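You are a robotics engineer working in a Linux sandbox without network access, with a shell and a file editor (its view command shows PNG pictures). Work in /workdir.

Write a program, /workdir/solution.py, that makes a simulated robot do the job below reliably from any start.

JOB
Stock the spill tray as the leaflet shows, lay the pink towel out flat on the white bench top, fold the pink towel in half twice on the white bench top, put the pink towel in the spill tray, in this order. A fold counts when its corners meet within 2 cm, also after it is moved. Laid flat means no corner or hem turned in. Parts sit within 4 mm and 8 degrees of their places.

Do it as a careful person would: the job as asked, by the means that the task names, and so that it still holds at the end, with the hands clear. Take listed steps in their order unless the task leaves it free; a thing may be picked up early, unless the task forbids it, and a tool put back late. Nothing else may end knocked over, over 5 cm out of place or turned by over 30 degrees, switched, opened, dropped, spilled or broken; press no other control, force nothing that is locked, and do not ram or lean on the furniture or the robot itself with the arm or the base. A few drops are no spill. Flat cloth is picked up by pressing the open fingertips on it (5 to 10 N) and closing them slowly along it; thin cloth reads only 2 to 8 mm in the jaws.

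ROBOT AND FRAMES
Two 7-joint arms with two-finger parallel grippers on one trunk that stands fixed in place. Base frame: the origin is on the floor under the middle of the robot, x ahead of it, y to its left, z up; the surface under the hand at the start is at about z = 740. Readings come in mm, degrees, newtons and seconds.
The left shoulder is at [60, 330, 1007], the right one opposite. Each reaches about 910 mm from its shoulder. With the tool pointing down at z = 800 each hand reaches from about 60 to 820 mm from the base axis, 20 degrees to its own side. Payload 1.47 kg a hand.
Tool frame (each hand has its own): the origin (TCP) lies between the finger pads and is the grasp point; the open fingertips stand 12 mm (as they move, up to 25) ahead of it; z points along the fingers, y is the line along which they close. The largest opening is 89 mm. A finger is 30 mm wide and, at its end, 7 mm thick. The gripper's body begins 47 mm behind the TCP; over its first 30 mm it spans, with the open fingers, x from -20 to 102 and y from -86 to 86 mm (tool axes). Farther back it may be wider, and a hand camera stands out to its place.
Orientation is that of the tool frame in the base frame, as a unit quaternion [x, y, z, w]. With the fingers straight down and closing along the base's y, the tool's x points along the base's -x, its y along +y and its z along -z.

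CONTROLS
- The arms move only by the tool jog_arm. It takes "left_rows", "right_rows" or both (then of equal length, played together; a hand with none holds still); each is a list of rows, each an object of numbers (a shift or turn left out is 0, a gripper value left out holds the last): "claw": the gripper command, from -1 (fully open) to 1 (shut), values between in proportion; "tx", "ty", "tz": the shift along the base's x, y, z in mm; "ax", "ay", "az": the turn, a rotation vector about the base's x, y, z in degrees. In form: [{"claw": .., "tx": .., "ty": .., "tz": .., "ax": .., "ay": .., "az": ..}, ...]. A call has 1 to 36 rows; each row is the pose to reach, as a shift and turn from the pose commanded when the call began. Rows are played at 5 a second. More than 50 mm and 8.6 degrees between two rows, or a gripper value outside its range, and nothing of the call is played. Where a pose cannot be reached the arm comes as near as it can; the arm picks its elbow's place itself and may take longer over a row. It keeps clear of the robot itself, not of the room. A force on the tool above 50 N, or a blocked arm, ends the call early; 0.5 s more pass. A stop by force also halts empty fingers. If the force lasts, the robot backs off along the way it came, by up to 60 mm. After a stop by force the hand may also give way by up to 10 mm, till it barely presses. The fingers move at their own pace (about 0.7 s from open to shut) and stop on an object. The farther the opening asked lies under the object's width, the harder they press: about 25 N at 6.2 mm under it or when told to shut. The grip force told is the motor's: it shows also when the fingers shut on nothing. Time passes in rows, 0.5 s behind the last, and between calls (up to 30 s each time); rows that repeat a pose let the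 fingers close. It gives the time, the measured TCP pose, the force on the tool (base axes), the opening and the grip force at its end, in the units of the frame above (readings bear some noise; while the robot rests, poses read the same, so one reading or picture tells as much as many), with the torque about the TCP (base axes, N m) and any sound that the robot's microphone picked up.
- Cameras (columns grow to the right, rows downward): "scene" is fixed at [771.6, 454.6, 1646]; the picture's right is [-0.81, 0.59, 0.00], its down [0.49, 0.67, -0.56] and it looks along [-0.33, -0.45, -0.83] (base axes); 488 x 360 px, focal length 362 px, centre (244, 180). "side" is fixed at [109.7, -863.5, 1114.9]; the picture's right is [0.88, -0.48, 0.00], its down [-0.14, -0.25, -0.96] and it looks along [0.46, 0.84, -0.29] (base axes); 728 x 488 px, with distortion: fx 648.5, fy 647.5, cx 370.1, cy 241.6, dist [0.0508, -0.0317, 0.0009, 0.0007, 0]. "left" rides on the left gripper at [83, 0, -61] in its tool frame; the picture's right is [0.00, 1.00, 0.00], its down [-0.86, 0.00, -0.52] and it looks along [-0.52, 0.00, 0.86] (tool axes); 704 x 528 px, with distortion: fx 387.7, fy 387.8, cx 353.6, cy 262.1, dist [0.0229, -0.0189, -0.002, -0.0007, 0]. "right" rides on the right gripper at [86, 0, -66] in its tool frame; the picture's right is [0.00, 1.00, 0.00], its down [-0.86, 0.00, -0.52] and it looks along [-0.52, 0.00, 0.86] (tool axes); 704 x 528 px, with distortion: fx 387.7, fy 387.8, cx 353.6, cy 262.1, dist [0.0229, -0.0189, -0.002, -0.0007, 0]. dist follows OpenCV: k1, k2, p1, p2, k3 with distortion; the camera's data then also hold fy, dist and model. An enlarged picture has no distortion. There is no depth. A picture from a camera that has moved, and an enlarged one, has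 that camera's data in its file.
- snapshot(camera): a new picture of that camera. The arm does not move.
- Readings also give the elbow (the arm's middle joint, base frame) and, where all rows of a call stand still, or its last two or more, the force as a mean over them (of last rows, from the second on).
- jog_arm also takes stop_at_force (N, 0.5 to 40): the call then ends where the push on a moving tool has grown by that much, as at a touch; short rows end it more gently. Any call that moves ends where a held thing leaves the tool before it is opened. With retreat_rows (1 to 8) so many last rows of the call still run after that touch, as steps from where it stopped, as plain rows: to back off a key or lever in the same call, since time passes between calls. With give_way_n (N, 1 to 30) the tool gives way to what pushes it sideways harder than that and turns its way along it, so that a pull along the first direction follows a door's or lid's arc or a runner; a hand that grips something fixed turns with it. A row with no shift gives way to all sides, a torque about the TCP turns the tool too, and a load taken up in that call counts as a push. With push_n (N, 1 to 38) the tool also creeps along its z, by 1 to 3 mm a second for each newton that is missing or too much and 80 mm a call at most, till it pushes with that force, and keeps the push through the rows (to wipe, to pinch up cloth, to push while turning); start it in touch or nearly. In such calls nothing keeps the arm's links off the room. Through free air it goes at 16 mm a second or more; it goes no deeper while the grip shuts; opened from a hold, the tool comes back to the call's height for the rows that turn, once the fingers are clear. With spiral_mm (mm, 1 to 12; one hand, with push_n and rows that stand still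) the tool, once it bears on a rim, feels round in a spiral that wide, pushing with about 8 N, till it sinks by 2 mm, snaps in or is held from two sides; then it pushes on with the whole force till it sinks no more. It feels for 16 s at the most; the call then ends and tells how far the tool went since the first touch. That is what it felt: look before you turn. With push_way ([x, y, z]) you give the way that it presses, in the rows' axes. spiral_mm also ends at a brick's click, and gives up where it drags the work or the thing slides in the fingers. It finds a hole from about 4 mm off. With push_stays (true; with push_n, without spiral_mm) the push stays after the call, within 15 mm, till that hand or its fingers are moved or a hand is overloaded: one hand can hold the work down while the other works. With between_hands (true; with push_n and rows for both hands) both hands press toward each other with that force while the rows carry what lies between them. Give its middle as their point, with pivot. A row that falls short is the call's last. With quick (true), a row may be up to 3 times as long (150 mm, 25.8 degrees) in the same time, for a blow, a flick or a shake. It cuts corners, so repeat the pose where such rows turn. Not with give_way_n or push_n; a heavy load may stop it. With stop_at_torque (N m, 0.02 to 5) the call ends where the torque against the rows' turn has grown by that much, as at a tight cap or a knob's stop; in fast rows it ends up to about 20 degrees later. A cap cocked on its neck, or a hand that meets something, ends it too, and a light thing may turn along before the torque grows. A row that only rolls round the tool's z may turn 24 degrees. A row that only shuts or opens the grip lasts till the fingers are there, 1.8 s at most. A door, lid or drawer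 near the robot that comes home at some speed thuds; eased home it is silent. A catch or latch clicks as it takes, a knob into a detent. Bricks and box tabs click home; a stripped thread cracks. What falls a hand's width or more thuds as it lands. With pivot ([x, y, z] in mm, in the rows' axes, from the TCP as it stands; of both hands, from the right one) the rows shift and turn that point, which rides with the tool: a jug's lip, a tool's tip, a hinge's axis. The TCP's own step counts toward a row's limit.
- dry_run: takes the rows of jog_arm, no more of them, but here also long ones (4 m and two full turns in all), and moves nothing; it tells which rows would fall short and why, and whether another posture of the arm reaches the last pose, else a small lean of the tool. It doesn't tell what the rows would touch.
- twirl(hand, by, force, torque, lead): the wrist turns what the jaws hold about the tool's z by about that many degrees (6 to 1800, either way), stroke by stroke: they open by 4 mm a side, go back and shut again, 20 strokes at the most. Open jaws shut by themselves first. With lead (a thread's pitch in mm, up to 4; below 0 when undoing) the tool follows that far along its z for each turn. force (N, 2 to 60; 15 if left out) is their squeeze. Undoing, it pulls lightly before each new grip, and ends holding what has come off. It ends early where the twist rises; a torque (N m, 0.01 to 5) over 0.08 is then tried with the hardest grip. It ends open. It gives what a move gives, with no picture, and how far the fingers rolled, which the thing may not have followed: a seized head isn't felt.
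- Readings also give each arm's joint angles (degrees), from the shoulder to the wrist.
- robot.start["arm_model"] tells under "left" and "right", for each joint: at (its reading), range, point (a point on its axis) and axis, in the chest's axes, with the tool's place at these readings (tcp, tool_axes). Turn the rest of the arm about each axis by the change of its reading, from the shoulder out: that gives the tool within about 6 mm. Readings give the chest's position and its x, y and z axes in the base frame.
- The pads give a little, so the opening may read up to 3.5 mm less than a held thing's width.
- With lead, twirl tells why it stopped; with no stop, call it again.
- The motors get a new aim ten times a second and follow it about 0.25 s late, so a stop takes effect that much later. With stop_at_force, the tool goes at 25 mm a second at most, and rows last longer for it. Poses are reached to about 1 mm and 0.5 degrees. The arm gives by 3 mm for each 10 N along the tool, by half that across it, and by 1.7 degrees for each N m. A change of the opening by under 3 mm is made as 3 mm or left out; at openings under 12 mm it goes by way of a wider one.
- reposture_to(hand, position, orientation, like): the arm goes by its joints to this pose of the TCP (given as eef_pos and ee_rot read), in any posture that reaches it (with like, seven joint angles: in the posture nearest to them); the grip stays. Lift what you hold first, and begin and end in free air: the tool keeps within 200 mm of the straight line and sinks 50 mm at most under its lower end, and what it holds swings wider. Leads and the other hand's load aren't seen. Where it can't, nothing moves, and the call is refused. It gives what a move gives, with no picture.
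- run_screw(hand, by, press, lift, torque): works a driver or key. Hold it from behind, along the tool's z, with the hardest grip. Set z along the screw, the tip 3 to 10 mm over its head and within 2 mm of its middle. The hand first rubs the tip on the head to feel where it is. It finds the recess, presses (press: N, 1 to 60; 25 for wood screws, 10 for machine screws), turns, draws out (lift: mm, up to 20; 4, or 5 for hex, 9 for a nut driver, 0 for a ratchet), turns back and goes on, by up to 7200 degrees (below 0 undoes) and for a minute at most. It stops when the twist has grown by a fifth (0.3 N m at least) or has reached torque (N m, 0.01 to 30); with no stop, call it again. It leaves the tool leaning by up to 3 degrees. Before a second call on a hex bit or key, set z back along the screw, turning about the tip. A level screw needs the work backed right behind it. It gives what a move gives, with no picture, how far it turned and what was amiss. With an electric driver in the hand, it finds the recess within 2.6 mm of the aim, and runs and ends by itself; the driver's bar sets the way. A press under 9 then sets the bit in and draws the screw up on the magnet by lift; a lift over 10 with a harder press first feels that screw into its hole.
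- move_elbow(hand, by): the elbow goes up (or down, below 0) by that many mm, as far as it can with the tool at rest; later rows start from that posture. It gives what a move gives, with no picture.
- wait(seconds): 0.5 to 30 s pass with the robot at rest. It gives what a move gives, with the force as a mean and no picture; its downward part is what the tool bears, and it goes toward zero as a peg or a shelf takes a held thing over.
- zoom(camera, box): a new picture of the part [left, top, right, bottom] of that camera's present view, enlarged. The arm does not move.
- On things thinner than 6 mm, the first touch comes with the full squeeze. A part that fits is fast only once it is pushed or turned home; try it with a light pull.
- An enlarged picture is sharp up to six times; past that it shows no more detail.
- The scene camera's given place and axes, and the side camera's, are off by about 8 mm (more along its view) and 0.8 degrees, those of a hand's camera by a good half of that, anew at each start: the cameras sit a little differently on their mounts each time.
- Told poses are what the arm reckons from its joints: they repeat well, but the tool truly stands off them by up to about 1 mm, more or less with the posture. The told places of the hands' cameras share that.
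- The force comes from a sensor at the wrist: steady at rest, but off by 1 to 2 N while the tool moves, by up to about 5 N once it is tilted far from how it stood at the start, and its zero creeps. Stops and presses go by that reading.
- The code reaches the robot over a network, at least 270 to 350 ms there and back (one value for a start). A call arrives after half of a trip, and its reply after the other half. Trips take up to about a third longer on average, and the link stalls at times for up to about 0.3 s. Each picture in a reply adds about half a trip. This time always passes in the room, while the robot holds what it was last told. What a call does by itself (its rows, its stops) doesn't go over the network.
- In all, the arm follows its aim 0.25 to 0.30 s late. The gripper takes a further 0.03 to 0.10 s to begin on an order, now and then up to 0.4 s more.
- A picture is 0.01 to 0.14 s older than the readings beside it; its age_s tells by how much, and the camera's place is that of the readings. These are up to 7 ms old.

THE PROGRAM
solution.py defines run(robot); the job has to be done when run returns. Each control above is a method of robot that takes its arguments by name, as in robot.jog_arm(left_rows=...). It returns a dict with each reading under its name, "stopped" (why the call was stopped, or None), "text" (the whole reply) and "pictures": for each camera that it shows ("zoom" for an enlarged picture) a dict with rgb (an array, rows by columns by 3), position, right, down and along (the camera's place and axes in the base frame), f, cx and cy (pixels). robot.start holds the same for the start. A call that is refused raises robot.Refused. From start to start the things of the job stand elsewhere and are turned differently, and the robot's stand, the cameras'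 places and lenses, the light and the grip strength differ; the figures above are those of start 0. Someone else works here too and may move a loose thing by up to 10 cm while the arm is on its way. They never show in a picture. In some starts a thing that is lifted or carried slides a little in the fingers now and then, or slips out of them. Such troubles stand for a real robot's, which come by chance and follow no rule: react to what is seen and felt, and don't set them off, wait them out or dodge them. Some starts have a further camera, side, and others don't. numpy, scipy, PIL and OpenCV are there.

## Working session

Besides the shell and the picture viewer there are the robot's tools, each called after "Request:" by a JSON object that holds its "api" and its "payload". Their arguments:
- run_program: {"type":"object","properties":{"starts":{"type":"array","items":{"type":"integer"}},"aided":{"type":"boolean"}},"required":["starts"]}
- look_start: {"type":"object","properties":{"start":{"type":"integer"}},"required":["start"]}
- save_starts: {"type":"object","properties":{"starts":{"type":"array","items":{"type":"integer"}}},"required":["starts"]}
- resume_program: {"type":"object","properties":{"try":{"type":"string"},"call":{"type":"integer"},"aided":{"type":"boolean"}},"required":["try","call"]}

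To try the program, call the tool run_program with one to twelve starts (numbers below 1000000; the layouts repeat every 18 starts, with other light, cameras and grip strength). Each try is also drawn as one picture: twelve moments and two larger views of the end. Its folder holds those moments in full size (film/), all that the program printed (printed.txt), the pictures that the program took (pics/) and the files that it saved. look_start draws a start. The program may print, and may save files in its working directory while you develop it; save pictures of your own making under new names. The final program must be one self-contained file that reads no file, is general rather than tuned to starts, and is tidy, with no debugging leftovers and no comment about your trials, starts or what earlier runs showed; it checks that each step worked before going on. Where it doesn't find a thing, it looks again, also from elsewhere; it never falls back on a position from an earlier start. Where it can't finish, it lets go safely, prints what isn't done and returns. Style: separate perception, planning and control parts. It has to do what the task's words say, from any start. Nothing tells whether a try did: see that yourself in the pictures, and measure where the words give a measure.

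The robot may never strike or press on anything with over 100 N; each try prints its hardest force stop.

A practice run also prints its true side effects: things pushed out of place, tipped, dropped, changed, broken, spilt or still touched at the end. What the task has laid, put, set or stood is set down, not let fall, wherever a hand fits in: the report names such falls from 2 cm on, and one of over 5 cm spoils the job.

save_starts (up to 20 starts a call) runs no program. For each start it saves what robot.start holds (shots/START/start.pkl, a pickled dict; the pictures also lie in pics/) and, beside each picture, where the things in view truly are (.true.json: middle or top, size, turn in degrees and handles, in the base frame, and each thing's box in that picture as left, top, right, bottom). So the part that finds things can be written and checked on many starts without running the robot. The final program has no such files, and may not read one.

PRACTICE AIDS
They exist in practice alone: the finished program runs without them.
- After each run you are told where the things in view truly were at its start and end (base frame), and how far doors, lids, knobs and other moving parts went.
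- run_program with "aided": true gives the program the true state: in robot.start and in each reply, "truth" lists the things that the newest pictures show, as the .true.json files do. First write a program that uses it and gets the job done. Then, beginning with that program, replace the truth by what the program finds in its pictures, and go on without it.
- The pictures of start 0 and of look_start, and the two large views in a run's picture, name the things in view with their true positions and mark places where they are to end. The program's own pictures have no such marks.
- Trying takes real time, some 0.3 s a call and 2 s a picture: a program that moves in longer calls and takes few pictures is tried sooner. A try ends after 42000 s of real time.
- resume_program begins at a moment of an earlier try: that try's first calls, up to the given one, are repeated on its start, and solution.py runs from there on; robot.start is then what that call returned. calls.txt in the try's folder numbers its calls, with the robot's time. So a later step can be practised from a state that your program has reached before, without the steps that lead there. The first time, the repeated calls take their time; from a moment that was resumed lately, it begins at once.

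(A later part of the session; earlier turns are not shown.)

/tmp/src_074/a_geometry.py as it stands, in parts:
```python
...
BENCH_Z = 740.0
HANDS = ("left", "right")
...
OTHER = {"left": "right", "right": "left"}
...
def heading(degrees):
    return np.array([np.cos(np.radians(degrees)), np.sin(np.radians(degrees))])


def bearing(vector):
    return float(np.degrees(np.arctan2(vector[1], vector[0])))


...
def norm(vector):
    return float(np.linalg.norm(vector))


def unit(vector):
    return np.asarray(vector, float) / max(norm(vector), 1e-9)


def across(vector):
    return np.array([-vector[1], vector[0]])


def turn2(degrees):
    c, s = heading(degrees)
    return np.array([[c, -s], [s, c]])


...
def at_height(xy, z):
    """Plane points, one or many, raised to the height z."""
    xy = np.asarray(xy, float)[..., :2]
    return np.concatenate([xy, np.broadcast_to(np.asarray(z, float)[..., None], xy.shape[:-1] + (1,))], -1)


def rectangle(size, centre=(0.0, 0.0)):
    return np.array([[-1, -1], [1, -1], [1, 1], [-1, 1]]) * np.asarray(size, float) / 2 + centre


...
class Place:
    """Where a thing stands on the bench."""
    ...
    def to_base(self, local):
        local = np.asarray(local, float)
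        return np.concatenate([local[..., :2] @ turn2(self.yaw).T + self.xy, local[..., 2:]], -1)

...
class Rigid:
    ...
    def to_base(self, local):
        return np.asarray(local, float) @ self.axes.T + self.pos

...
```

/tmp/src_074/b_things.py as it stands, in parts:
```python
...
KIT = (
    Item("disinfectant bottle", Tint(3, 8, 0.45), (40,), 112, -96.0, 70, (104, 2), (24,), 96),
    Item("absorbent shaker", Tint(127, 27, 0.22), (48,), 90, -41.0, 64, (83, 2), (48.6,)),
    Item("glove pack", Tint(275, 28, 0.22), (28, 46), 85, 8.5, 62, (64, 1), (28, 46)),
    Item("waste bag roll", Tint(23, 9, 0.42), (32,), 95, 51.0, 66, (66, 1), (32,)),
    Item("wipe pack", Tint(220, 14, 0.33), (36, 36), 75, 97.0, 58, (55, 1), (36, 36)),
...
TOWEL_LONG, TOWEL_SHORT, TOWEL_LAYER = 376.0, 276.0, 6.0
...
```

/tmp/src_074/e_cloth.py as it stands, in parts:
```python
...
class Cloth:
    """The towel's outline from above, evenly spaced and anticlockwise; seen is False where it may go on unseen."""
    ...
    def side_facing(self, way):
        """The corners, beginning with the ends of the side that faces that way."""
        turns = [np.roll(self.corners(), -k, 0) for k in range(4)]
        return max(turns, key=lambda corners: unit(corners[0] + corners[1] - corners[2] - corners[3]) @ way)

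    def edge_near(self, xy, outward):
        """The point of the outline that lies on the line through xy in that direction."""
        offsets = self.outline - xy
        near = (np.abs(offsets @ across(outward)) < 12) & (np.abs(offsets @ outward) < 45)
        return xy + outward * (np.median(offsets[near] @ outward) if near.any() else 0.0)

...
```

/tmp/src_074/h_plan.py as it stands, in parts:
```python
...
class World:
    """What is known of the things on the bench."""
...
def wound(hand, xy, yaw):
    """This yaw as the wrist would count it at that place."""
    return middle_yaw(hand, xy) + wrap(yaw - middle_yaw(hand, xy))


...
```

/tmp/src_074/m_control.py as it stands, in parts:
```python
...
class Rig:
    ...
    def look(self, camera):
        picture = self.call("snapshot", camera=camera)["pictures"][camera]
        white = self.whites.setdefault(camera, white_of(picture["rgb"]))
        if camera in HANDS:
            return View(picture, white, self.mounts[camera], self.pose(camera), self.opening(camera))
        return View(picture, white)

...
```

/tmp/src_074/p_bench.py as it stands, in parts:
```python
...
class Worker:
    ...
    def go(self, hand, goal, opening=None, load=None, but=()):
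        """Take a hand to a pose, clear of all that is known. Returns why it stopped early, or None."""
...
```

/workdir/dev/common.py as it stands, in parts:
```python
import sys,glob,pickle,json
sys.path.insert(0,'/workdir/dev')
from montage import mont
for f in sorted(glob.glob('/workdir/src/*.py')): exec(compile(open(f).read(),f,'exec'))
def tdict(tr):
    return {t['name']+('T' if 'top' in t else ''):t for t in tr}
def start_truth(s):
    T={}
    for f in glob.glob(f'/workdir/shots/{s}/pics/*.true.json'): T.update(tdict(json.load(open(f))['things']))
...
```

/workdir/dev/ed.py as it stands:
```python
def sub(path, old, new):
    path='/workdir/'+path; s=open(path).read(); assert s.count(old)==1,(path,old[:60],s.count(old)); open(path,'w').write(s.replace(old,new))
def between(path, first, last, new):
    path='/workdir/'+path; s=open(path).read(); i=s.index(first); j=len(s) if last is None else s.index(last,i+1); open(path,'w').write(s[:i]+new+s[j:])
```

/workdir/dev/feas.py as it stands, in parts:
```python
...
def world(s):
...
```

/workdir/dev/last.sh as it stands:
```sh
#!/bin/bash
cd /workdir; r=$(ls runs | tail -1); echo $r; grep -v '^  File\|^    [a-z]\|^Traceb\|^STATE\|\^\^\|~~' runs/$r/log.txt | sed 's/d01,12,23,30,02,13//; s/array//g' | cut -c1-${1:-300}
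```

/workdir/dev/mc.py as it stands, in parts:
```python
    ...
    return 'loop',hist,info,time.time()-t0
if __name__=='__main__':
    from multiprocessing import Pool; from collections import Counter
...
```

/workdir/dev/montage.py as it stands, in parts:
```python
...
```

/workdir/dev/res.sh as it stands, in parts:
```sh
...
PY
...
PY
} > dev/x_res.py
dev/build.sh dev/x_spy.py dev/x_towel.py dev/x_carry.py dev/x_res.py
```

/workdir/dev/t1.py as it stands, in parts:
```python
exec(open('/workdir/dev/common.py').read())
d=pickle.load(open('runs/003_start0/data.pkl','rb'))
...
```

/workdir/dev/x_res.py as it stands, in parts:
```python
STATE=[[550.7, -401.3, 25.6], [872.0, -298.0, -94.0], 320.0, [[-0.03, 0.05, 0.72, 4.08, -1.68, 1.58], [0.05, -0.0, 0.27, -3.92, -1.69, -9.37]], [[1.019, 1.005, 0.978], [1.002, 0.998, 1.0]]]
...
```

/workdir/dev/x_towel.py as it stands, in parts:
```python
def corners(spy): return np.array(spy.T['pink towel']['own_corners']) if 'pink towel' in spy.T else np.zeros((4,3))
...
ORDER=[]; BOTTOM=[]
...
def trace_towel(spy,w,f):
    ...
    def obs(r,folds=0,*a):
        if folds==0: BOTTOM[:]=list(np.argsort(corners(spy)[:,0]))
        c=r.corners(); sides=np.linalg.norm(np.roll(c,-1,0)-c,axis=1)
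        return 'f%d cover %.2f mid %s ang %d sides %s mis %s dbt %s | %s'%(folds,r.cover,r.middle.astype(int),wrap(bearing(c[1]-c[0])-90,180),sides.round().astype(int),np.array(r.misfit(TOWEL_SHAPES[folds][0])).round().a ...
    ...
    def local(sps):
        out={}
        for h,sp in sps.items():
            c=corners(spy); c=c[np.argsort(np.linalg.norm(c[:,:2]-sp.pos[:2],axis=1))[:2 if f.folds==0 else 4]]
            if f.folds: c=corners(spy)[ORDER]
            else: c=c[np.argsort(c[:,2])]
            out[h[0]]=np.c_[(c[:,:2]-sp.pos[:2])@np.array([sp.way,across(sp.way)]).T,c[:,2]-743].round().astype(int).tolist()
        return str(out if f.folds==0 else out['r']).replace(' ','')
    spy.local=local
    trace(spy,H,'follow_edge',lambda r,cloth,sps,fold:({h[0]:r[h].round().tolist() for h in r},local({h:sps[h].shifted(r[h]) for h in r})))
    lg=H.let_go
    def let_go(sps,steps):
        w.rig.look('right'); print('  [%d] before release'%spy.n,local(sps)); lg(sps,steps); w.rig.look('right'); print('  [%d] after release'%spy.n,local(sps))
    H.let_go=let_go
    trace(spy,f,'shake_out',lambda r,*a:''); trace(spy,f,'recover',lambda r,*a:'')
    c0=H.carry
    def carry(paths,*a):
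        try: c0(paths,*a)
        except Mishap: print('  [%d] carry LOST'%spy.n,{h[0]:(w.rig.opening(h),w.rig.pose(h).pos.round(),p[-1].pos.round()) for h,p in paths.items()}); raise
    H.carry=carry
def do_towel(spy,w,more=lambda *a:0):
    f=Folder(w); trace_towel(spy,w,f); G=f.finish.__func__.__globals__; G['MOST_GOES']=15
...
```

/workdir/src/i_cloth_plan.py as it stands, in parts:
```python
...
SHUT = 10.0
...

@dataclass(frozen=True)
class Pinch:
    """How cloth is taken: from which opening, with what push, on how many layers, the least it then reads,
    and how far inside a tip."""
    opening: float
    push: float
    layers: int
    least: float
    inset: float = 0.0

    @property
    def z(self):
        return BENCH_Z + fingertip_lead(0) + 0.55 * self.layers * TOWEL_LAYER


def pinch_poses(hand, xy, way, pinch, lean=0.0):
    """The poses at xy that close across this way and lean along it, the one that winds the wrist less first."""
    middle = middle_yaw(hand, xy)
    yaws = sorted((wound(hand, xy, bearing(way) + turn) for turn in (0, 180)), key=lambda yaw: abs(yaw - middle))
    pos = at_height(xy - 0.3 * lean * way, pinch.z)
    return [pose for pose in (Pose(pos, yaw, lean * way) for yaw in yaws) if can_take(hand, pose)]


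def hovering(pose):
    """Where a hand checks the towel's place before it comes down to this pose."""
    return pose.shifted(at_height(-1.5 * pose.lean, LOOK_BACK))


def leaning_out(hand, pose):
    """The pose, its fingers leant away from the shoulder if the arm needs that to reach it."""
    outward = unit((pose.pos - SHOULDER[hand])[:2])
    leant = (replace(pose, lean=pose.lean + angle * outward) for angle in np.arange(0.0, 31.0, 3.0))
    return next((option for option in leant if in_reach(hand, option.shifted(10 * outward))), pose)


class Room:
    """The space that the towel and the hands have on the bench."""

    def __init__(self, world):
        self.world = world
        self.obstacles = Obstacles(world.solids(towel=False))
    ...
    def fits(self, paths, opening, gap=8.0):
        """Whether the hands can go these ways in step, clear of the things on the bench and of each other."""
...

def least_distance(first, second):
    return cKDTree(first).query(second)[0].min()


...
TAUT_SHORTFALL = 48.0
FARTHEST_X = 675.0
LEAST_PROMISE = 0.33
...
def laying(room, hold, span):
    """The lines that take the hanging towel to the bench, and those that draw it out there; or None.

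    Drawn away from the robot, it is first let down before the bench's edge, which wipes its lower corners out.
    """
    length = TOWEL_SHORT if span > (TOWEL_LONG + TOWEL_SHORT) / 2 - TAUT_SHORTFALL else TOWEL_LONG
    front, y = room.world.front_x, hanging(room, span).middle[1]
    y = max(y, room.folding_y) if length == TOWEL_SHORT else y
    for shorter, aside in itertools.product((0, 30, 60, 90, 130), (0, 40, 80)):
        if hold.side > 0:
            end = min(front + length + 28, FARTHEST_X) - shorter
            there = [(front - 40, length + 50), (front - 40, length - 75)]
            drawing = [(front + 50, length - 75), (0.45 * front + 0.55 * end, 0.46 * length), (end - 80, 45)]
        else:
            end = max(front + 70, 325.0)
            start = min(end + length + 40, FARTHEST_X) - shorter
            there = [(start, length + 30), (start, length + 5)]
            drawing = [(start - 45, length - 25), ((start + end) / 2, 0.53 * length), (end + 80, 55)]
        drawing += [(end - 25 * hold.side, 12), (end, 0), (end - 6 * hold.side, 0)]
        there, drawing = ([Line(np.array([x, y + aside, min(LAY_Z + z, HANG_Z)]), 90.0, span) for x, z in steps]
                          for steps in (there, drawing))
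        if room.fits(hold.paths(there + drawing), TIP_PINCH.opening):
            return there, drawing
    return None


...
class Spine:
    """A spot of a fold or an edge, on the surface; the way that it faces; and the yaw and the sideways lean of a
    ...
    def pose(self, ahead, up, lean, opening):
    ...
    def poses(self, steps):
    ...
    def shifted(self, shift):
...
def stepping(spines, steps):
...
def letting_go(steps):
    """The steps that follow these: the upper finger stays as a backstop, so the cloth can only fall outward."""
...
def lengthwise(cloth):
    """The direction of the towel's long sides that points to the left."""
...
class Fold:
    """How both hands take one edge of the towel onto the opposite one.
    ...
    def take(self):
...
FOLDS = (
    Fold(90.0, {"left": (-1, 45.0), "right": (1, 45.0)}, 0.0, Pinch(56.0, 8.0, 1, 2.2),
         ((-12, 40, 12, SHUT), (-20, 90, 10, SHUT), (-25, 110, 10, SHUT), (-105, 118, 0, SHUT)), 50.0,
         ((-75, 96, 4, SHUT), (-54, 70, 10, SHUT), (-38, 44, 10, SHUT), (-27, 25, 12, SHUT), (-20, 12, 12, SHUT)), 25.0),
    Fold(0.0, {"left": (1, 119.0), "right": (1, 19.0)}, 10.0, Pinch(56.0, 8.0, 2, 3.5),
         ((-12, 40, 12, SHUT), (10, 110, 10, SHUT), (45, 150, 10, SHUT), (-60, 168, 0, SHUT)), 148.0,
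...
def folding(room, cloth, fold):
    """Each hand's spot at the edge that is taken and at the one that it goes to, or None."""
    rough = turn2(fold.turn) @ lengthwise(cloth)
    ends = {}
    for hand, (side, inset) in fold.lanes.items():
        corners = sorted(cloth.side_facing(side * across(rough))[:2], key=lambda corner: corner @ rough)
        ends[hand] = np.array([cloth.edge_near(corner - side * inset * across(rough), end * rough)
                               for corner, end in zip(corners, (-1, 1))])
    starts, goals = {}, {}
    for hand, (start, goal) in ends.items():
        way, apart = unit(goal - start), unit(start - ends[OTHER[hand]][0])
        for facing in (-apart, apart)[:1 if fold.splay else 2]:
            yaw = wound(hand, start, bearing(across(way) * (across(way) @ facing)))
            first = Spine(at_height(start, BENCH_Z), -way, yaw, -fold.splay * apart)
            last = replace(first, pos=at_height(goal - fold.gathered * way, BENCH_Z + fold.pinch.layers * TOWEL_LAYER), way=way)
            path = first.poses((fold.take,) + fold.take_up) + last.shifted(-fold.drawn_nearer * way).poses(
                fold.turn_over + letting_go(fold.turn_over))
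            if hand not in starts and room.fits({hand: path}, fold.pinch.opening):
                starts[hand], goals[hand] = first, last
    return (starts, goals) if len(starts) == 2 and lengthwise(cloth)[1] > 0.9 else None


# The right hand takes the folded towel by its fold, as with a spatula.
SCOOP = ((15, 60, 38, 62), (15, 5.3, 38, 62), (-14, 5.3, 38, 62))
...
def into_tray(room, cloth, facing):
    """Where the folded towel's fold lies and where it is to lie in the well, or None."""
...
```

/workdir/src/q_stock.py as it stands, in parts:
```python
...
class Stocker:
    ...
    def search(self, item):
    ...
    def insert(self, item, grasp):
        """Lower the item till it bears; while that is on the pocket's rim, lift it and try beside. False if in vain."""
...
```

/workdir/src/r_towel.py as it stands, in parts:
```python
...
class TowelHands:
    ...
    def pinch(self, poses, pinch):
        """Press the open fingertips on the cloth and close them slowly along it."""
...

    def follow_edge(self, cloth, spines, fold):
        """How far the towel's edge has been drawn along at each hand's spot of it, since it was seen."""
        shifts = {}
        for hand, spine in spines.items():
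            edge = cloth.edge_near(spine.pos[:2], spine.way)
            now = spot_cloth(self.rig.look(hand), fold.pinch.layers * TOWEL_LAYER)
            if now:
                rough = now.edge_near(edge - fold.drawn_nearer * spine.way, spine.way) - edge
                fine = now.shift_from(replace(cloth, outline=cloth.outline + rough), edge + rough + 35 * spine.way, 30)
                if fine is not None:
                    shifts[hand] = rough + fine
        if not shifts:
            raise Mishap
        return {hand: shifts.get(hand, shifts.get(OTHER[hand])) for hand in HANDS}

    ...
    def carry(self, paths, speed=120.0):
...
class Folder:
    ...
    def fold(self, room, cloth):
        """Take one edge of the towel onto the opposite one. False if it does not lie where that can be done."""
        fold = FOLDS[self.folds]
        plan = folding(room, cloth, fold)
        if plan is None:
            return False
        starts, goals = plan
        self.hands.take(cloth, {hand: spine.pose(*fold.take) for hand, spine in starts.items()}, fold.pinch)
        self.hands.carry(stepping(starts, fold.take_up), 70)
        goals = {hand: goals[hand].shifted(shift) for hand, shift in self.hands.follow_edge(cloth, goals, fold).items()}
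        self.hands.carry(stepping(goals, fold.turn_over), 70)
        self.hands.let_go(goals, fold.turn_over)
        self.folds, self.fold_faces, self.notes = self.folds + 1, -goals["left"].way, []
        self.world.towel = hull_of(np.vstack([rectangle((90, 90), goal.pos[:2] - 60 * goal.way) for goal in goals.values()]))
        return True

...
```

```bash
cd /workdir && cat > dev/fp.py <<'EOF'
"""fold plans on synthetic towels in every layout"""
exec(open('/workdir/dev/common.py').read())
import re
S={}
for f in glob.glob('/workdir/runs/07[03]_*/log.txt')+glob.glob('/workdir/runs/048_*/log.txt'):
    m=re.search(r'^STATE (.*)',open(f).read(),re.M)
    if m: S[int(f.split('start')[1].split('/')[0])%18]=eval(m[1])
def world_of(s): return World(Place(np.array(s[0][:2]),s[0][2]),Place(np.array(s[1][:2]),s[1][2]),s[2],None,{},list(KIT))
def fake(size,centre,ang=0):
    c=rectangle(size); pts=np.vstack([np.linspace(a,b,int(norm(b-a)/2),endpoint=False) for a,b in zip(c,np.roll(c,-1,0))])
    return Cloth(pts@turn2(ang).T+centre,np.ones(len(pts),bool),None)
if __name__=='__main__':
  for k in sorted(S):
    room=Room(world_of(S[k])); fx=room.world.front_x; out=[]
    for dy,ang in ((0,0),(-25,3),(30,-3),(80,0)):
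        x=min(fx+304,675)+17-138; y=room.folding_y+dy
        a=folding(room,fake((276,376),(x,y),ang),FOLDS[0]); x2=x-69+FOLDS[0].drawn_nearer
        b=folding(room,fake((138,376),(x2,y),ang),FOLDS[1])
        c=into_tray(room,fake((138,190),(x2,y+94-FOLDS[1].drawn_nearer),ang),np.array([0,-1.]))
        out.append((a and [round(s.yaw) for s in a[0].values()],b is not None,c is not None))
    print(k,fx,round(room.folding_y),*[str(o).replace(' ','').replace('True','T').replace('False','F') for o in out])
EOF
python dev/fp.py
```

```text
0 268.0 201 ([270,-270],T,T) ([273,-267],T,T) ([267,-93],T,T) (None,F,T)
1 268.0 245 (None,T,T) (None,T,T) (None,F,T) (None,F,T)
2 218.0 264 ([270,-90],T,T) ([273,-267],T,T) ([267,-93],F,T) (None,F,T)
3 216.0 188 ([270,-270],T,T) (None,T,T) ([267,-93],T,T) ([270,-90],T,T)
4 216.0 236 ([270,-90],T,T) (None,T,T) ([267,-93],T,T) (None,F,T)
5 316.0 188 (None,T,T) (None,F,T) (None,T,T) (None,F,T)
6 218.0 216 ([270,-90],T,T) (None,T,T) ([267,-93],T,T) (None,F,T)
7 320.0 188 (None,T,T) (None,F,T) (None,T,T) (None,F,T)
8 318.0 188 (None,T,T) (None,F,T) (None,T,T) (None,F,T)
9 318.0 188 (None,T,T) (None,F,T) (None,T,T) (None,F,T)
10 320.0 188 (None,T,T) (None,F,T) (None,T,T) (None,F,T)
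11 216.0 188 ([270,-270],T,T) (None,T,T) ([267,-93],T,T) ([270,-90],T,T)
12 218.0 188 ([270,-270],T,T) (None,T,T) ([267,-93],T,T) ([270,-90],T,T)
13 218.0 188 ([270,-270],T,T) (None,T,T) ([267,-93],T,T) ([270,-90],T,T)
14 268.0 224 ([270,-270],T,T) ([273,-267],T,T) (None,F,T) (None,F,T)
15 320.0 188 (None,T,T) (None,F,T) (None,T,T) (None,F,T)
16 218.0 194 ([270,-270],T,T) (None,T,T) ([267,-93],T,T) ([270,-90],T,T)
17 220.0 235 ([270,-90],T,T) ([273,-267],T,T) ([267,-93],T,T) (None,F,T)
```

```bash
cd /workdir && cat > /tmp/e.py <<'EOF'
import sys; sys.path.insert(0,'/workdir/dev')
from ed import *
sub('src/i_cloth_plan.py','''    Fold(90.0, {"left": (-1, 45.0), "right": (1, 45.0)}, 0.0, Pinch(56.0, 8.0, 1, 2.2),
         ((-12, 40, 12, SHUT), (-20, 90, 10, SHUT), (-25, 110, 10, SHUT), (-105, 118, 0, SHUT)), 50.0,''',
'''    Fold(-90.0, {"left": (1, 45.0), "right": (-1, 45.0)}, 0.0, Pinch(56.0, 8.0, 1, 2.2),
         ((-12, 40, 12, SHUT), (5, 85, 10, SHUT), (25, 105, 10, SHUT), (-55, 118, 0, SHUT)), 100.0,''')
sub('src/i_cloth_plan.py','{"left": (1, 119.0), "right": (1, 19.0)}','{"left": (-1, 19.0), "right": (-1, 119.0)}')
sub('dev/x_towel.py','BOTTOM[:]=list(np.argsort(corners(spy)[:,0]))','BOTTOM[:]=list(np.argsort(-corners(spy)[:,0]))')
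between('dev/fp.py',"    for dy,ang",None,'''    for y in range(110,330,20):
      ok=[0,0,0]
      for ang in (-3,0,3):
        x=min(fx+304,675)+17-138
        a=folding(room,fake((276,376),(x,y),ang),FOLDS[0]); x2=x+69-FOLDS[0].drawn_nearer
        b=folding(room,fake((138,376),(x2,y),ang),FOLDS[1])
        c=into_tray(room,fake((138,190),(x2,y+94-FOLDS[1].drawn_nearer),ang),np.array([0,-1.]))
        ok=[o+(p is not None) for o,p in zip(ok,(a,b,c))]
      out.append('%d%d%d'%tuple(ok))
    print('%2d'%k,int(fx),round(room.folding_y),*out)
  print('          ',*range(110,330,20))
''')
EOF
python /tmp/e.py; python dev/fp.py
```

```text
 0 268 201 333 133 133 033 033 133 133 133 213 303 303
 1 268 245 300 133 133 033 033 133 133 133 213 303 303
 2 218 264 000 000 022 033 033 033 033 033 033 003 003
 3 216 188 033 033 033 033 033 033 033 033 033 003 003
 4 216 236 030 000 000 030 033 033 033 033 033 003 003
 5 316 188 303 303 323 333 333 333 333 303 303 303 203
 6 218 216 033 033 033 033 033 033 033 033 033 003 003
 7 320 188 303 303 323 333 333 333 333 303 303 303 103
 8 318 188 303 303 323 333 333 333 333 303 303 303 203
 9 318 188 303 303 323 333 333 333 333 303 303 303 203
10 320 188 303 303 323 333 333 333 333 303 303 303 103
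11 216 188 033 033 033 033 033 033 033 033 033 003 003
12 218 188 033 033 033 033 033 033 033 033 033 003 003
13 218 188 033 033 033 033 033 033 033 033 033 003 003
14 268 224 302 103 133 033 033 133 133 133 213 303 303
15 320 188 303 303 323 333 333 333 333 303 303 303 103
16 218 194 033 033 033 033 033 033 033 033 033 003 003
17 220 235 013 033 033 033 033 033 033 033 033 003 003
           110 130 150 170 190 210 230 250 270 290 310
```

```bash
cd /workdir && cat > /tmp/e.py <<'EOF'
import sys; sys.path.insert(0,'/workdir/dev')
from ed import *
between('src/i_cloth_plan.py','@dataclass(frozen=True)\nclass Fold','# The right hand takes the folded','''@dataclass(frozen=True)
class Fold:
    """How both hands take one edge of the towel that way, onto the opposite one.

    Each hand's lane gives the side of the way from which it is measured, and how far in it lies. The hands lean apart
    by splay, so that the wrists have room. They first draw the towel back till the opposite edge lies about at
    meeting, where they both reach it. The cloth gathered in the jaws unfolds as it is let go.
    """
    way: float
    lanes: dict
    splay: float
    pinch: Pinch
    meeting: float
    draw_back: tuple
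    turn_over: tuple
    gathered: float


FOLDS = (
    Fold(0.0, {"left": (1, 45.0), "right": (-1, 45.0)}, 0.0, Pinch(56.0, 8.0, 1, 2.2), 515.0,
         ((-176, 105, 0, SHUT), (-96, 118, 0, SHUT)),
         ((-75, 96, 4, SHUT), (-54, 70, 10, SHUT), (-38, 44, 10, SHUT), (-27, 25, 12, SHUT), (-20, 12, 12, SHUT)), 25.0),
    Fold(90.0, {"left": (-1, 19.0), "right": (-1, 119.0)}, 10.0, Pinch(56.0, 8.0, 2, 3.5), 228.0,
         ((-213, 110, -10, SHUT), (-248, 150, -10, SHUT), (-143, 168, 0, SHUT)),
         ((-110, 135, 4, SHUT), (-70, 100, 10, SHUT), (-42, 55, 10, SHUT), (-27, 27, 12, SHUT), (-20, 14, 12, SHUT)), 25.0),
)
TAKE_EDGE, RAISE_EDGE = (10, 5, 12, 56.0), (-12, 40, 12, SHUT)


def folding(room, cloth, fold):
    """Each hand's spot at the edge that is taken and at the opposite one, and how far that is drawn back; or None."""
    rough = heading(fold.way)
    if lengthwise(cloth)[1] < 0.95:
        return None
    ends = {}
    for hand, (side, inset) in fold.lanes.items():
        first, last = sorted(cloth.side_facing(side * across(rough))[:2], key=lambda corner: corner @ rough)
        way = unit(last - first)
        ends[hand] = [cloth.edge_near(corner - side * inset * across(way), end * way) for corner, end in ((first, -1), (last, 1))]
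    way = unit(sum(goal - start for start, goal in ends.values()))
    drawn = -way * (ends["right"][1] @ rough - fold.meeting)
    starts, goals = {}, {}
    for hand, (start, goal) in ends.items():
        apart = across(way) * np.sign((start - ends[OTHER[hand]][0]) @ across(way))
        for facing in (-apart, apart)[:1 if fold.splay else 2]:
            first = Spine(at_height(start, BENCH_Z), -way, wound(hand, start, bearing(facing)), -fold.splay * apart)
            last = replace(first, pos=at_height(goal - fold.gathered * way, BENCH_Z + fold.pinch.layers * TOWEL_LAYER), way=way)
            path = first.poses((TAKE_EDGE, RAISE_EDGE)) + last.shifted(drawn).poses(
                fold.draw_back + fold.turn_over + letting_go(fold.turn_over))
            if hand not in starts and room.fits({hand: path}, fold.pinch.opening):
                starts[hand], goals[hand] = first, last
    return (starts, goals, drawn) if len(starts) == 2 else None


''')
between('src/r_towel.py','    def follow_edge','            now = spot','''    def follow_edge(self, cloth, spines, expected, layers):
        """How far the towel's edge has been drawn along at each hand's spot of it, since it was seen."""
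        shifts = {}
        for hand, spine in spines.items():
            edge = cloth.edge_near(spine.pos[:2], spine.way)
''')
sub('src/r_towel.py','fold.pinch.layers * TOWEL_LAYER)','layers * TOWEL_LAYER)')
sub('src/r_towel.py','edge - fold.drawn_nearer * spine.way','edge + expected')
between('src/r_towel.py','        starts, goals = plan\n','        self.hands.carry(stepping(goals, fold.turn','''        starts, goals, drawn = plan
        self.hands.take(cloth, {hand: starts[hand].pose(*TAKE_EDGE) for hand in HANDS}, fold.pinch)
        self.hands.carry({hand: [starts[hand].pose(*RAISE_EDGE)] + goals[hand].shifted(drawn).poses(fold.draw_back)
                          for hand in HANDS}, 70)
        shifts = self.hands.follow_edge(cloth, goals, drawn, fold.pinch.layers)
        goals = {hand: goals[hand].shifted(shifts[hand]) for hand in HANDS}
''')
sub('dev/x_towel.py','lambda r,cloth,sps,fold:','lambda r,cloth,sps,*a:')
sub('src/i_cloth_plan.py','''            end = min(front + length + 28, FARTHEST_X) - shorter
''','''            end = np.clip(front + length + 28, FOLDING_X, FARTHEST_X) - shorter
''')
sub('src/i_cloth_plan.py','FARTHEST_X = 675.0','FOLDING_X, FARTHEST_X = 632.0, 675.0')
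sub('dev/fp.py','x=min(fx+304,675)+17-138','x=632+17-138')
sub('dev/fp.py','x+69-FOLDS[0].drawn_nearer','FOLDS[0].meeting-69')
sub('dev/fp.py','y+94-FOLDS[1].drawn_nearer','FOLDS[1].meeting-95')
EOF
python /tmp/e.py; python dev/fp.py | awk '{k=$0; sub(/^ *[0-9]+ /,"",k); if(!s[k]++) print}'; dev/res.sh 048_start10 "f.folds=0
print(f.fold(Room(w.world),f.hands.observe(0)))
c=f.hands.observe(1)
print(f.fold(Room(w.world),c)); c=f.hands.observe(2)"
```

```text
 0 268 201 333 333 333 333 333 333 333 333 333 333 333
 1 268 245 303 313 333 333 333 333 333 333 333 333 333
 2 218 264 303 303 313 333 333 333 333 333 333 333 333
 3 216 188 333 333 333 333 333 333 333 333 333 333 333
 4 216 236 303 303 303 333 333 333 333 333 333 333 333
 5 316 188 333 333 333 333 333 333 333 333 333 333 333
 6 218 216 303 303 333 333 333 333 333 333 333 333 333
 7 320 188 333 333 333 333 333 333 333 333 333 333 333
 8 318 188 333 333 333 333 333 333 333 333 333 333 333
12 218 188 333 333 333 333 333 333 333 333 333 333 333
14 268 224 303 303 323 333 333 333 333 333 333 333 333
16 218 194 303 333 333 333 333 333 333 333 333 333 333
17 220 235 303 323 333 333 333 333 333 333 333 333 333
           110 130 150 170 190 210 230 250 270 290 310
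2791 solution.py
```

Request:
{"api": "resume_program", "payload": {"try": "048_start10", "call": 335, "aided": true}}

```text
start 10: the program ran to its end; ended at 869 s after 44 calls; force stops 0; side effects: none; picture: runs/076_start10/film.png
truly, at the start (base frame, mm): spill tray middle [552.0, -402.0, 756.0], turned 26.0 degrees; disinfectant bottle middle [763.0, 202.0, 796.0], turned -31.0 degrees; absorbent shaker middle [660.0, 171.0, 785.0], turned 12.0 degrees; glove pack middle [433.0, 369.0, 782.0], turned -27.0 degrees; waste bag roll middle [824.0, 286.0, 787.0], turned -118.0 degrees; wipe pack middle [688.0, 39.0, 777.0], turned -21.0 degrees; pink towel middle [449.0, -66.0, 760.0], its own corners [[476.0, -41.0, 743.0], [507.0, -177.0, 743.0], [361.0, -170.0, 743.0], [433.0, -14.0, 794.0]], 32% lying open; white bench top top [678.0, -130.0, 740.0], turned -90.0 degrees; spill tray top [566.0, -433.0, 744.0], turned 26.0 degrees
truly, at the end (base frame, mm): spill tray middle [552.0, -402.0, 756.0], turned 26.0 degrees; disinfectant bottle middle [423.0, -354.0, 800.0], turned -64.0 degrees; absorbent shaker middle [472.0, -332.0, 789.0], turned -24.0 degrees; glove pack middle [517.0, -309.0, 786.0], turned -154.0 degrees; waste bag roll middle [554.0, -291.0, 791.0], turned -152.0 degrees; wipe pack middle [596.0, -272.0, 781.0], turned -65.0 degrees; pink towel middle [430.0, 120.0, 752.0], its own corners [[513.0, 212.0, 745.0], [501.0, 203.0, 752.0], [469.0, 221.0, 759.0], [480.0, 213.0, 751.0]], 29% lying open; white bench top top [678.0, -130.0, 740.0], turned -90.0 degrees; spill tray top [566.0, -433.0, 744.0], turned 26.0 degrees
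```

```bash
cd /workdir; dev/last.sh; r=$(ls runs | tail -1); python dev/show.py 4 0.45 $r:0-99
```

```text
076_start10
  [2 t761] observe f0 cover 1.02 mid [506 133] ang 0 sides [375 273 377 276] mis [3 9 1] dbt 0.0 | open 1.00 top 747 z[2, 4, 0, 0]  [373, 275, 376, 274, 463, 464]
[2] AIM [[379.0, 275.0], [382.0, -9.0]]
  [9] stopped: stopped in row 19 (left hand): the held thing left the tool; the commanded pose is now the
  [10] take {'left': '3@47', 'right': '2@45'} {'l': ([3, 1], 2.8), 'r': ([-2, 2], 3.6)}
  [13 t793] follow_edge ({'l': [-114.0, -9.0], 'r': [-124.0, -4.0]}, "{'l':[[22,42,2],[-120,52,117]],'r':[[21,-48,4],[-114,-41,132]]}")
  [15] before release {'l':[[21,42,2],[-15,39,18]],'r':[[21,-48,4],[-17,-43,25]]}
  [18] after release {'l':[[21,42,2],[-12,44,9]],'r':[[21,-48,4],[-8,-44,6]]}
True
  [23 t818] observe f1 cover 0.54 mid [451 127] ang 0 sides [369 150 377 148] mis [10  5  0] dbt 0.0 | open 0.55 top 756  REL [[-29, 4], [-33, 1]]
[23] AIM [[510.0, -46.0], [402.0, -48.0]]
  [31] take {'left': '2@18', 'right': '2@91'} {'l': ([0, -1], 8.8), 'r': ([-4, 0], 8.8)}
  [34 t847] follow_edge ({'l': [-15.0, -99.0], 'r': [-17.0, -98.0]}, '[[22,-119,2],[22,-87,9],[-143,-106,175],[-145,-132,177]]')
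  [36] before release [[19,-119,2],[19,-88,9],[-31,-94,28],[-33,-120,30]]
  [39] after release [[20,-119,2],[21,-86,8],[29,-75,16],[11,-107,9]]
True
  [44 t868] observe f2 cover 0.27 mid [434 121] ang 2 sides [178 153 175 157] mis [17 16 14] dbt 0.0 | open 0.29 top 778  REL [[1, -33], [8, -44], [-9, -12]] z[0, 6, 14, 7] max 44
DONE 44 open 0.29 top 778 z[2, 9, 16, 8]  [15, 36, 13, 33, 44, 23]
REAL 220 {'jog_arm': 184, 'snapshot': 22, 'reposture_to': 12} 15 pics
```

View /workdir/view/a.png

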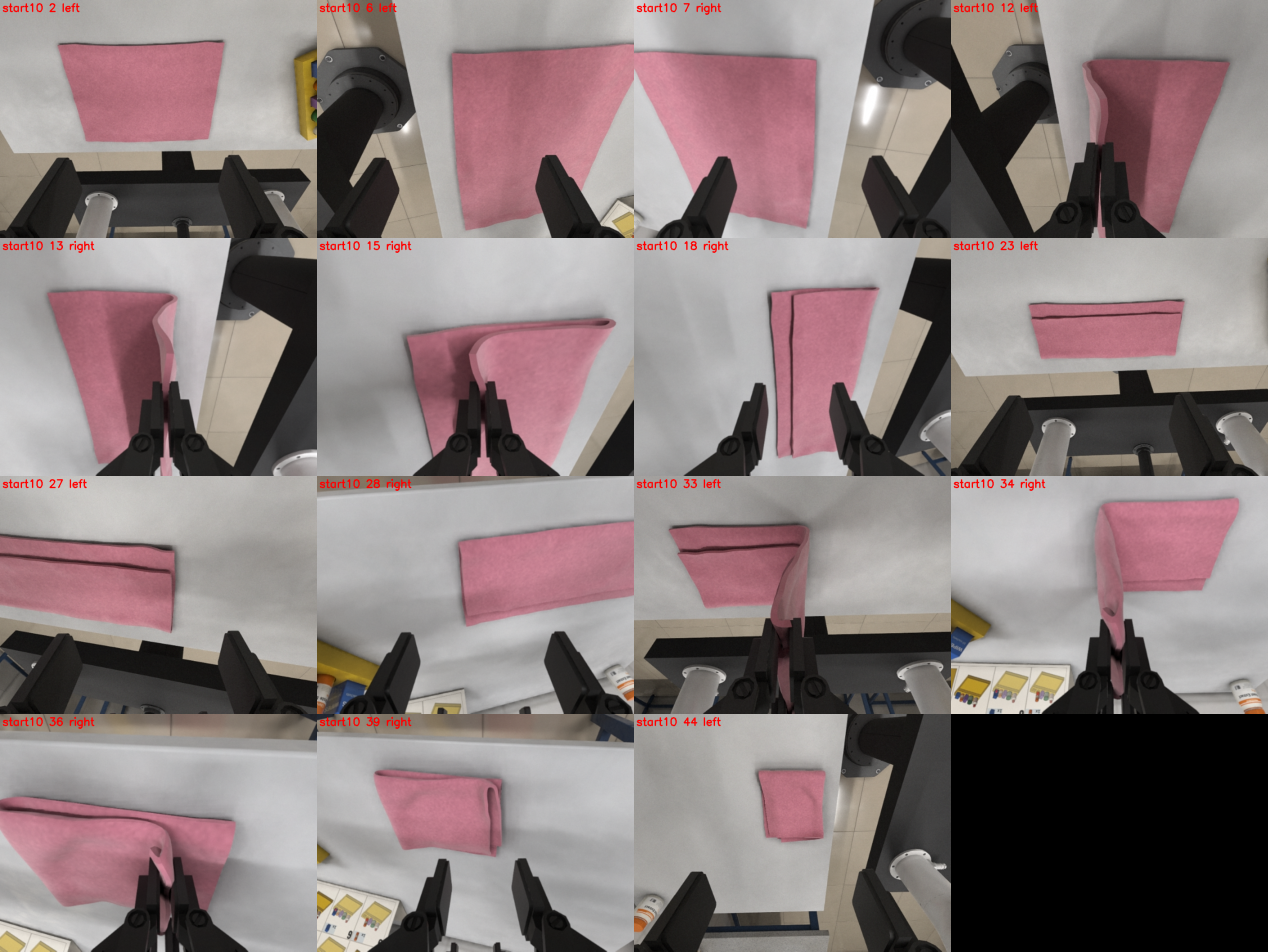

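```bash
cd /workdir && cat > /tmp/e.py <<'EOF'
import sys; sys.path.insert(0,'/workdir/dev')
from ed import *
sub('src/i_cloth_plan.py','''    pinch: Pinch
    meeting: float''','''    pinch: Pinch
    take: tuple
    meeting: float''')
sub('src/i_cloth_plan.py','Pinch(56.0, 8.0, 1, 2.2), 515.0,','Pinch(40.0, 7.0, 1, 2.2), (-6, 5, 0, 40.0), 515.0,')
sub('src/i_cloth_plan.py','Pinch(56.0, 8.0, 2, 3.5), 228.0,','Pinch(56.0, 8.0, 2, 3.5), (10, 5, 12, 56.0), 228.0,')
sub('src/i_cloth_plan.py','TAKE_EDGE, RAISE_EDGE = (10, 5, 12, 56.0), (-12, 40, 12, SHUT)','RAISE_EDGE = (-16, 40, 8, SHUT)')
sub('src/i_cloth_plan.py','(TAKE_EDGE, RAISE_EDGE)','(fold.take, RAISE_EDGE)')
sub('src/r_towel.py','TAKE_EDGE','fold.take')
EOF
python /tmp/e.py; dev/res.sh 048_start10 "f.folds=0; print('T',time.time())
import os; k=os.urandom(1)[0]%5-2; G=f.finish.__func__.__globals__; G['FOLDS']=(replace(FOLDS[0],take=(-6+2*k,5,0,40.)),FOLDS[1]); print('k',k)
print(f.fold(Room(w.world),f.hands.observe(0)))"
```

```text
2791 solution.py
```

Request:
{"api": "resume_program", "payload": {"try": "048_start10", "call": 335, "aided": true}}

```text
start 10: the program ran to its end; ended at 805 s after 18 calls; force stops 0; side effects: none; picture: runs/077_start10/film.png
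truly, at the start (base frame, mm): spill tray middle [552.0, -402.0, 756.0], turned 26.0 degrees; disinfectant bottle middle [763.0, 202.0, 796.0], turned -31.0 degrees; absorbent shaker middle [660.0, 171.0, 785.0], turned 12.0 degrees; glove pack middle [433.0, 369.0, 782.0], turned -27.0 degrees; waste bag roll middle [824.0, 286.0, 787.0], turned -118.0 degrees; wipe pack middle [688.0, 39.0, 777.0], turned -21.0 degrees; pink towel middle [449.0, -66.0, 760.0], its own corners [[476.0, -41.0, 743.0], [507.0, -177.0, 743.0], [361.0, -170.0, 743.0], [433.0, -14.0, 794.0]], 32% lying open; white bench top top [678.0, -130.0, 740.0], turned -90.0 degrees; spill tray top [566.0, -433.0, 744.0], turned 26.0 degrees
truly, at the end (base frame, mm): spill tray middle [552.0, -402.0, 756.0], turned 26.0 degrees; disinfectant bottle middle [423.0, -354.0, 800.0], turned -64.0 degrees; absorbent shaker middle [472.0, -332.0, 789.0], turned -24.0 degrees; glove pack middle [517.0, -309.0, 786.0], turned -154.0 degrees; waste bag roll middle [554.0, -291.0, 791.0], turned -152.0 degrees; wipe pack middle [596.0, -272.0, 781.0], turned -65.0 degrees; pink towel middle [433.0, 136.0, 746.0], its own corners [[491.0, 325.0, 745.0], [506.0, -49.0, 744.0], [506.0, -47.0, 751.0], [491.0, 325.0, 757.0]], 51% lying open; white bench top top [678.0, -130.0, 740.0], turned -90.0 degrees; spill tray top [566.0, -433.0, 744.0], turned 26.0 degrees
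```

Request:
{"api": "resume_program", "payload": {"try": "048_start10", "call": 335, "aided": true}}

```text
start 10: the program ran to its end; ended at 802 s after 18 calls; force stops 0; side effects: none; picture: runs/078_start10/film.png
truly, at the start (base frame, mm): spill tray middle [552.0, -402.0, 756.0], turned 26.0 degrees; disinfectant bottle middle [763.0, 202.0, 796.0], turned -31.0 degrees; absorbent shaker middle [660.0, 171.0, 785.0], turned 12.0 degrees; glove pack middle [433.0, 369.0, 782.0], turned -27.0 degrees; waste bag roll middle [824.0, 286.0, 787.0], turned -118.0 degrees; wipe pack middle [688.0, 39.0, 777.0], turned -21.0 degrees; pink towel middle [449.0, -66.0, 760.0], its own corners [[476.0, -41.0, 743.0], [507.0, -177.0, 743.0], [361.0, -170.0, 743.0], [433.0, -14.0, 794.0]], 32% lying open; white bench top top [678.0, -130.0, 740.0], turned -90.0 degrees; spill tray top [566.0, -433.0, 744.0], turned 26.0 degrees
truly, at the end (base frame, mm): spill tray middle [552.0, -402.0, 756.0], turned 26.0 degrees; disinfectant bottle middle [423.0, -354.0, 800.0], turned -64.0 degrees; absorbent shaker middle [472.0, -332.0, 789.0], turned -24.0 degrees; glove pack middle [517.0, -309.0, 786.0], turned -154.0 degrees; waste bag roll middle [554.0, -291.0, 791.0], turned -152.0 degrees; wipe pack middle [596.0, -272.0, 781.0], turned -65.0 degrees; pink towel middle [431.0, 133.0, 746.0], its own corners [[491.0, 322.0, 745.0], [499.0, -54.0, 743.0], [500.0, -51.0, 749.0], [490.0, 321.0, 757.0]], 51% lying open; white bench top top [678.0, -130.0, 740.0], turned -90.0 degrees; spill tray top [566.0, -433.0, 744.0], turned 26.0 degrees
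```

```bash
cd /workdir; for r in $(ls runs | tail -2); do grep -v "STATE\|observe\|AIM\|True" runs/$r/log.txt | cut -c1-200; done
```

```text
T 1799025708.4739013
k 2
  [10] take {'left': '3@49', 'right': '2@48'} {'l': ([1, 1], 8.0), 'r': ([-2, 2], 6.4)}
  [13 t793] follow_edge ({'l': [-148.0, 2.0], 'r': [-143.0, 5.0]}, "{'l':[[17,45,2],[-103,40,123]],'r':[[24,-46,4],[-108,-51,122]]}")
  [15] before release {'l':[[17,45,2],[-35,43,22]],'r':[[24,-46,4],[-36,-43,19]]}
  [18] after release {'l':[[17,45,2],[17,45,14]],'r':[[24,-46,1],[24,-44,8]]}
DONE 18 open 0.51 top 759 z[2, 1, 8, 14] d01,12,23,30,02,13 [374, 2, 372, 0, 372, 374]
REAL 118 {'jog_arm': 105, 'snapshot': 9, 'reposture_to': 4} 7 pics
T 1799025857.6521957
k 2
  [10] take {'left': '3@49', 'right': '2@48'} {'l': ([2, 1], 8.4), 'r': ([-2, 3], 8.0)}
  [13 t790] follow_edge ({'l': [-149.0, -1.0], 'r': [-148.0, 2.0]}, "{'l':[[18,45,2],[-108,40,122]],'r':[[21,-47,4],[-100,-49,126]]}")
  [15] before release {'l':[[17,44,2],[-38,41,23]],'r':[[21,-47,4],[-27,-48,22]]}
  [18] after release {'l':[[17,45,2],[16,44,14]],'r':[[21,-48,0],[22,-45,6]]}
DONE 18 open 0.51 top 759 z[2, 0, 6, 14] d01,12,23,30,02,13 [376, 3, 372, 1, 373, 375]
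REAL 112 {'jog_arm': 96, 'snapshot': 12, 'reposture_to': 4} 7 pics
```

```bash
cd /workdir && cat > /tmp/e.py <<'EOF'
import sys; sys.path.insert(0,'/workdir/dev')
from ed import *
sub('src/i_cloth_plan.py','(-6, 5, 0, 40.0)','(-3, 5, 0, 40.0)')
sub('src/i_cloth_plan.py','max(y, room.folding_y)','max(y, FOLDING_Y)')
sub('src/i_cloth_plan.py','FOLDING_X, FARTHEST_X = 632.0, 675.0','FOLDING_X, FOLDING_Y, FARTHEST_X = 632.0, 215.0, 675.0')
between('src/i_cloth_plan.py','\n    @property\n    def folding_y','\n\ndef least_distance','')
sub('dev/x_towel.py','''    H.let_go=let_go''','''    H.let_go=let_go
    sc=H.scoop
    def scoop(cloth,sp):
        sp=sc(cloth,sp); print('  [%d] unscooped'%spy.n,local({'right':sp})); w.rig.look('right'); print('  [%d] scooped'%spy.n,local({'right':sp})); spy.hang=sp; return sp
    H.scoop=scoop; spy.hang=None''')
sub('dev/x_towel.py','''raise
    H.carry=carry''','''raise
        if spy.hang is not None and len(paths)==1:
            p=w.rig.pose('right'); sp=spy.hang; spy.hang=None; w.rig.look('right'); way=turn2(p.yaw-sp.yaw)@sp.way; c=corners(spy)[ORDER]-p.to_base([0,0,25])
            print('  [%d] hanging'%spy.n,str(np.c_[c[:,:2]@np.array([way,across(way)]).T,c[:,2]].round().astype(int).tolist()).replace(' ',''),'lean',(p.lean@np.array([way,across(way)]).T).round())
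    H.carry=carry''')
EOF
python /tmp/e.py; dev/res.sh 048_start10 "f.folds=0
print(f.fold(Room(w.world),f.hands.observe(0)))
print(f.fold(Room(w.world),f.hands.observe(1))); c=f.hands.observe(2)
f.put_in_tray(Room(w.world),c); c=f.hands.observe(2)"
```

```text
2793 solution.py
```

Request:
{"api": "resume_program", "payload": {"try": "048_start10", "call": 335, "aided": true}}

```text
start 10: the program ran to its end; ended at 936 s after 69 calls; force stops 0; side effects: none; picture: runs/079_start10/film.png
truly, at the start (base frame, mm): spill tray middle [552.0, -402.0, 756.0], turned 26.0 degrees; disinfectant bottle middle [763.0, 202.0, 796.0], turned -31.0 degrees; absorbent shaker middle [660.0, 171.0, 785.0], turned 12.0 degrees; glove pack middle [433.0, 369.0, 782.0], turned -27.0 degrees; waste bag roll middle [824.0, 286.0, 787.0], turned -118.0 degrees; wipe pack middle [688.0, 39.0, 777.0], turned -21.0 degrees; pink towel middle [449.0, -66.0, 760.0], its own corners [[476.0, -41.0, 743.0], [507.0, -177.0, 743.0], [361.0, -170.0, 743.0], [433.0, -14.0, 794.0]], 32% lying open; white bench top top [678.0, -130.0, 740.0], turned -90.0 degrees; spill tray top [566.0, -433.0, 744.0], turned 26.0 degrees
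truly, at the end (base frame, mm): spill tray middle [552.0, -402.0, 756.0], turned 26.0 degrees; disinfectant bottle middle [423.0, -354.0, 800.0], turned -64.0 degrees; absorbent shaker middle [472.0, -332.0, 789.0], turned -24.0 degrees; glove pack middle [517.0, -309.0, 786.0], turned -154.0 degrees; waste bag roll middle [554.0, -291.0, 791.0], turned -152.0 degrees; wipe pack middle [596.0, -272.0, 781.0], turned -65.0 degrees; pink towel middle [570.0, -435.0, 756.0], its own corners [[687.0, -460.0, 748.0], [662.0, -463.0, 770.0], [677.0, -445.0, 762.0], [688.0, -462.0, 761.0]], 27% lying open; white bench top top [678.0, -130.0, 740.0], turned -90.0 degrees; spill tray top [566.0, -433.0, 744.0], turned 26.0 degrees; leaflet middle [870.0, -298.0, 873.0], turned -95.0 degrees
```

```bash
cd /workdir; dev/last.sh; r=$(ls runs | tail -1); python dev/show.py 4 0.45 $r:33-99
```

```text
079_start10
  [2 t761] observe f0 cover 1.02 mid [506 133] ang 0 sides [375 273 377 276] mis [3 9 1] dbt 0.0 | open 1.00 top 747 z[2, 4, 0, 0]  [373, 275, 376, 274, 463, 464]
[2] AIM [[389.0, 276.0], [391.0, -9.0]]
  [10] take {'left': '3@50', 'right': '2@49'} {'l': ([1, 1], 6.4), 'r': ([-2, 2], 6.0)}
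  [13 t790] follow_edge ({'l': [-158.0, -0.0], 'r': [-155.0, 3.0]}, "{'l':[[19,45,2],[-99,35,121]],'r':[[21,-47,4],[-85,-47,129]]}")
  [15] before release {'l':[[19,45,2],[-43,36,22]],'r':[[21,-47,4],[-24,-43,28]]}
  [18] after release {'l':[[19,45,2],[18,44,13]],'r':[[21,-48,0],[23,-45,6]]}
True
  [23 t813] observe f1 cover 0.50 mid [422 133] ang 1 sides [377 136 374 132] mis [9 4 2] dbt 1.0 | open 0.51 top 758  REL [[2, 3], [-1, -1]]
[23] AIM [[478.0, -39.0], [371.0, -45.0]]
  [31] take {'left': '2@18', 'right': '1@119'} {'l': ([0, -1], 8.8), 'r': ([1, 1], 9.2)}
  [34 t840] follow_edge ({'l': [-1.0, -112.0], 'r': [-4.0, -110.0]}, '[[17,-123,2],[15,-122,13],[-140,-123,180],[-139,-122,169]]')
  [36] before release [[14,-123,2],[12,-123,11],[-31,-119,33],[-33,-119,21]]
  [39] after release [[17,-115,2],[16,-115,11],[24,-102,15],[4,-105,25]]
True
  [44 t862] observe f2 cover 0.25 mid [404 116] ang 3 sides [174 136 180 144] mis [18 11  7] dbt 3.9 | open 0.27 top 775  REL [[-1, 0], [6, -14], [-14, -10]] z[0, 9, 13, 23] max 20
  [54] scoop {'r': (11.6, np.float64(5.5))}
  [56] unscooped [[-178,73,2],[-176,73,11],[-180,59,15],[-158,59,24]]
  [57] scooped [[-178,73,2],[-176,73,11],[-180,59,15],[-158,59,24]]
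  [60] hanging [[15,76,-172],[-4,79,-165],[-9,60,-157],[-20,71,-129]] lean [-0.  0.]
  [62] before release [[-186,77,5],[-186,80,18],[-183,59,19],[-161,69,27]]
  [65] after release [[-186,77,5],[-186,80,18],[-183,59,19],[-162,69,27]]
  [69 t935] observe f2 cover 0.24 mid [ 570 -428] ang -69 sides [196 125 182 125] mis [17 21  3] dbt 0.5 | open 0.27 top 777  REL [[0, 2], [-3, -18], [-24, -8]] z[0, 13, 14, 22] max 26 well -16 [6. 1.]
DONE 69 open 0.27 top 777 z[5, 27, 19, 18]  [25, 23, 20, 2, 18, 26]
REAL 474 {'jog_arm': 401, 'snapshot': 38, 'reposture_to': 34} 21 pics
```

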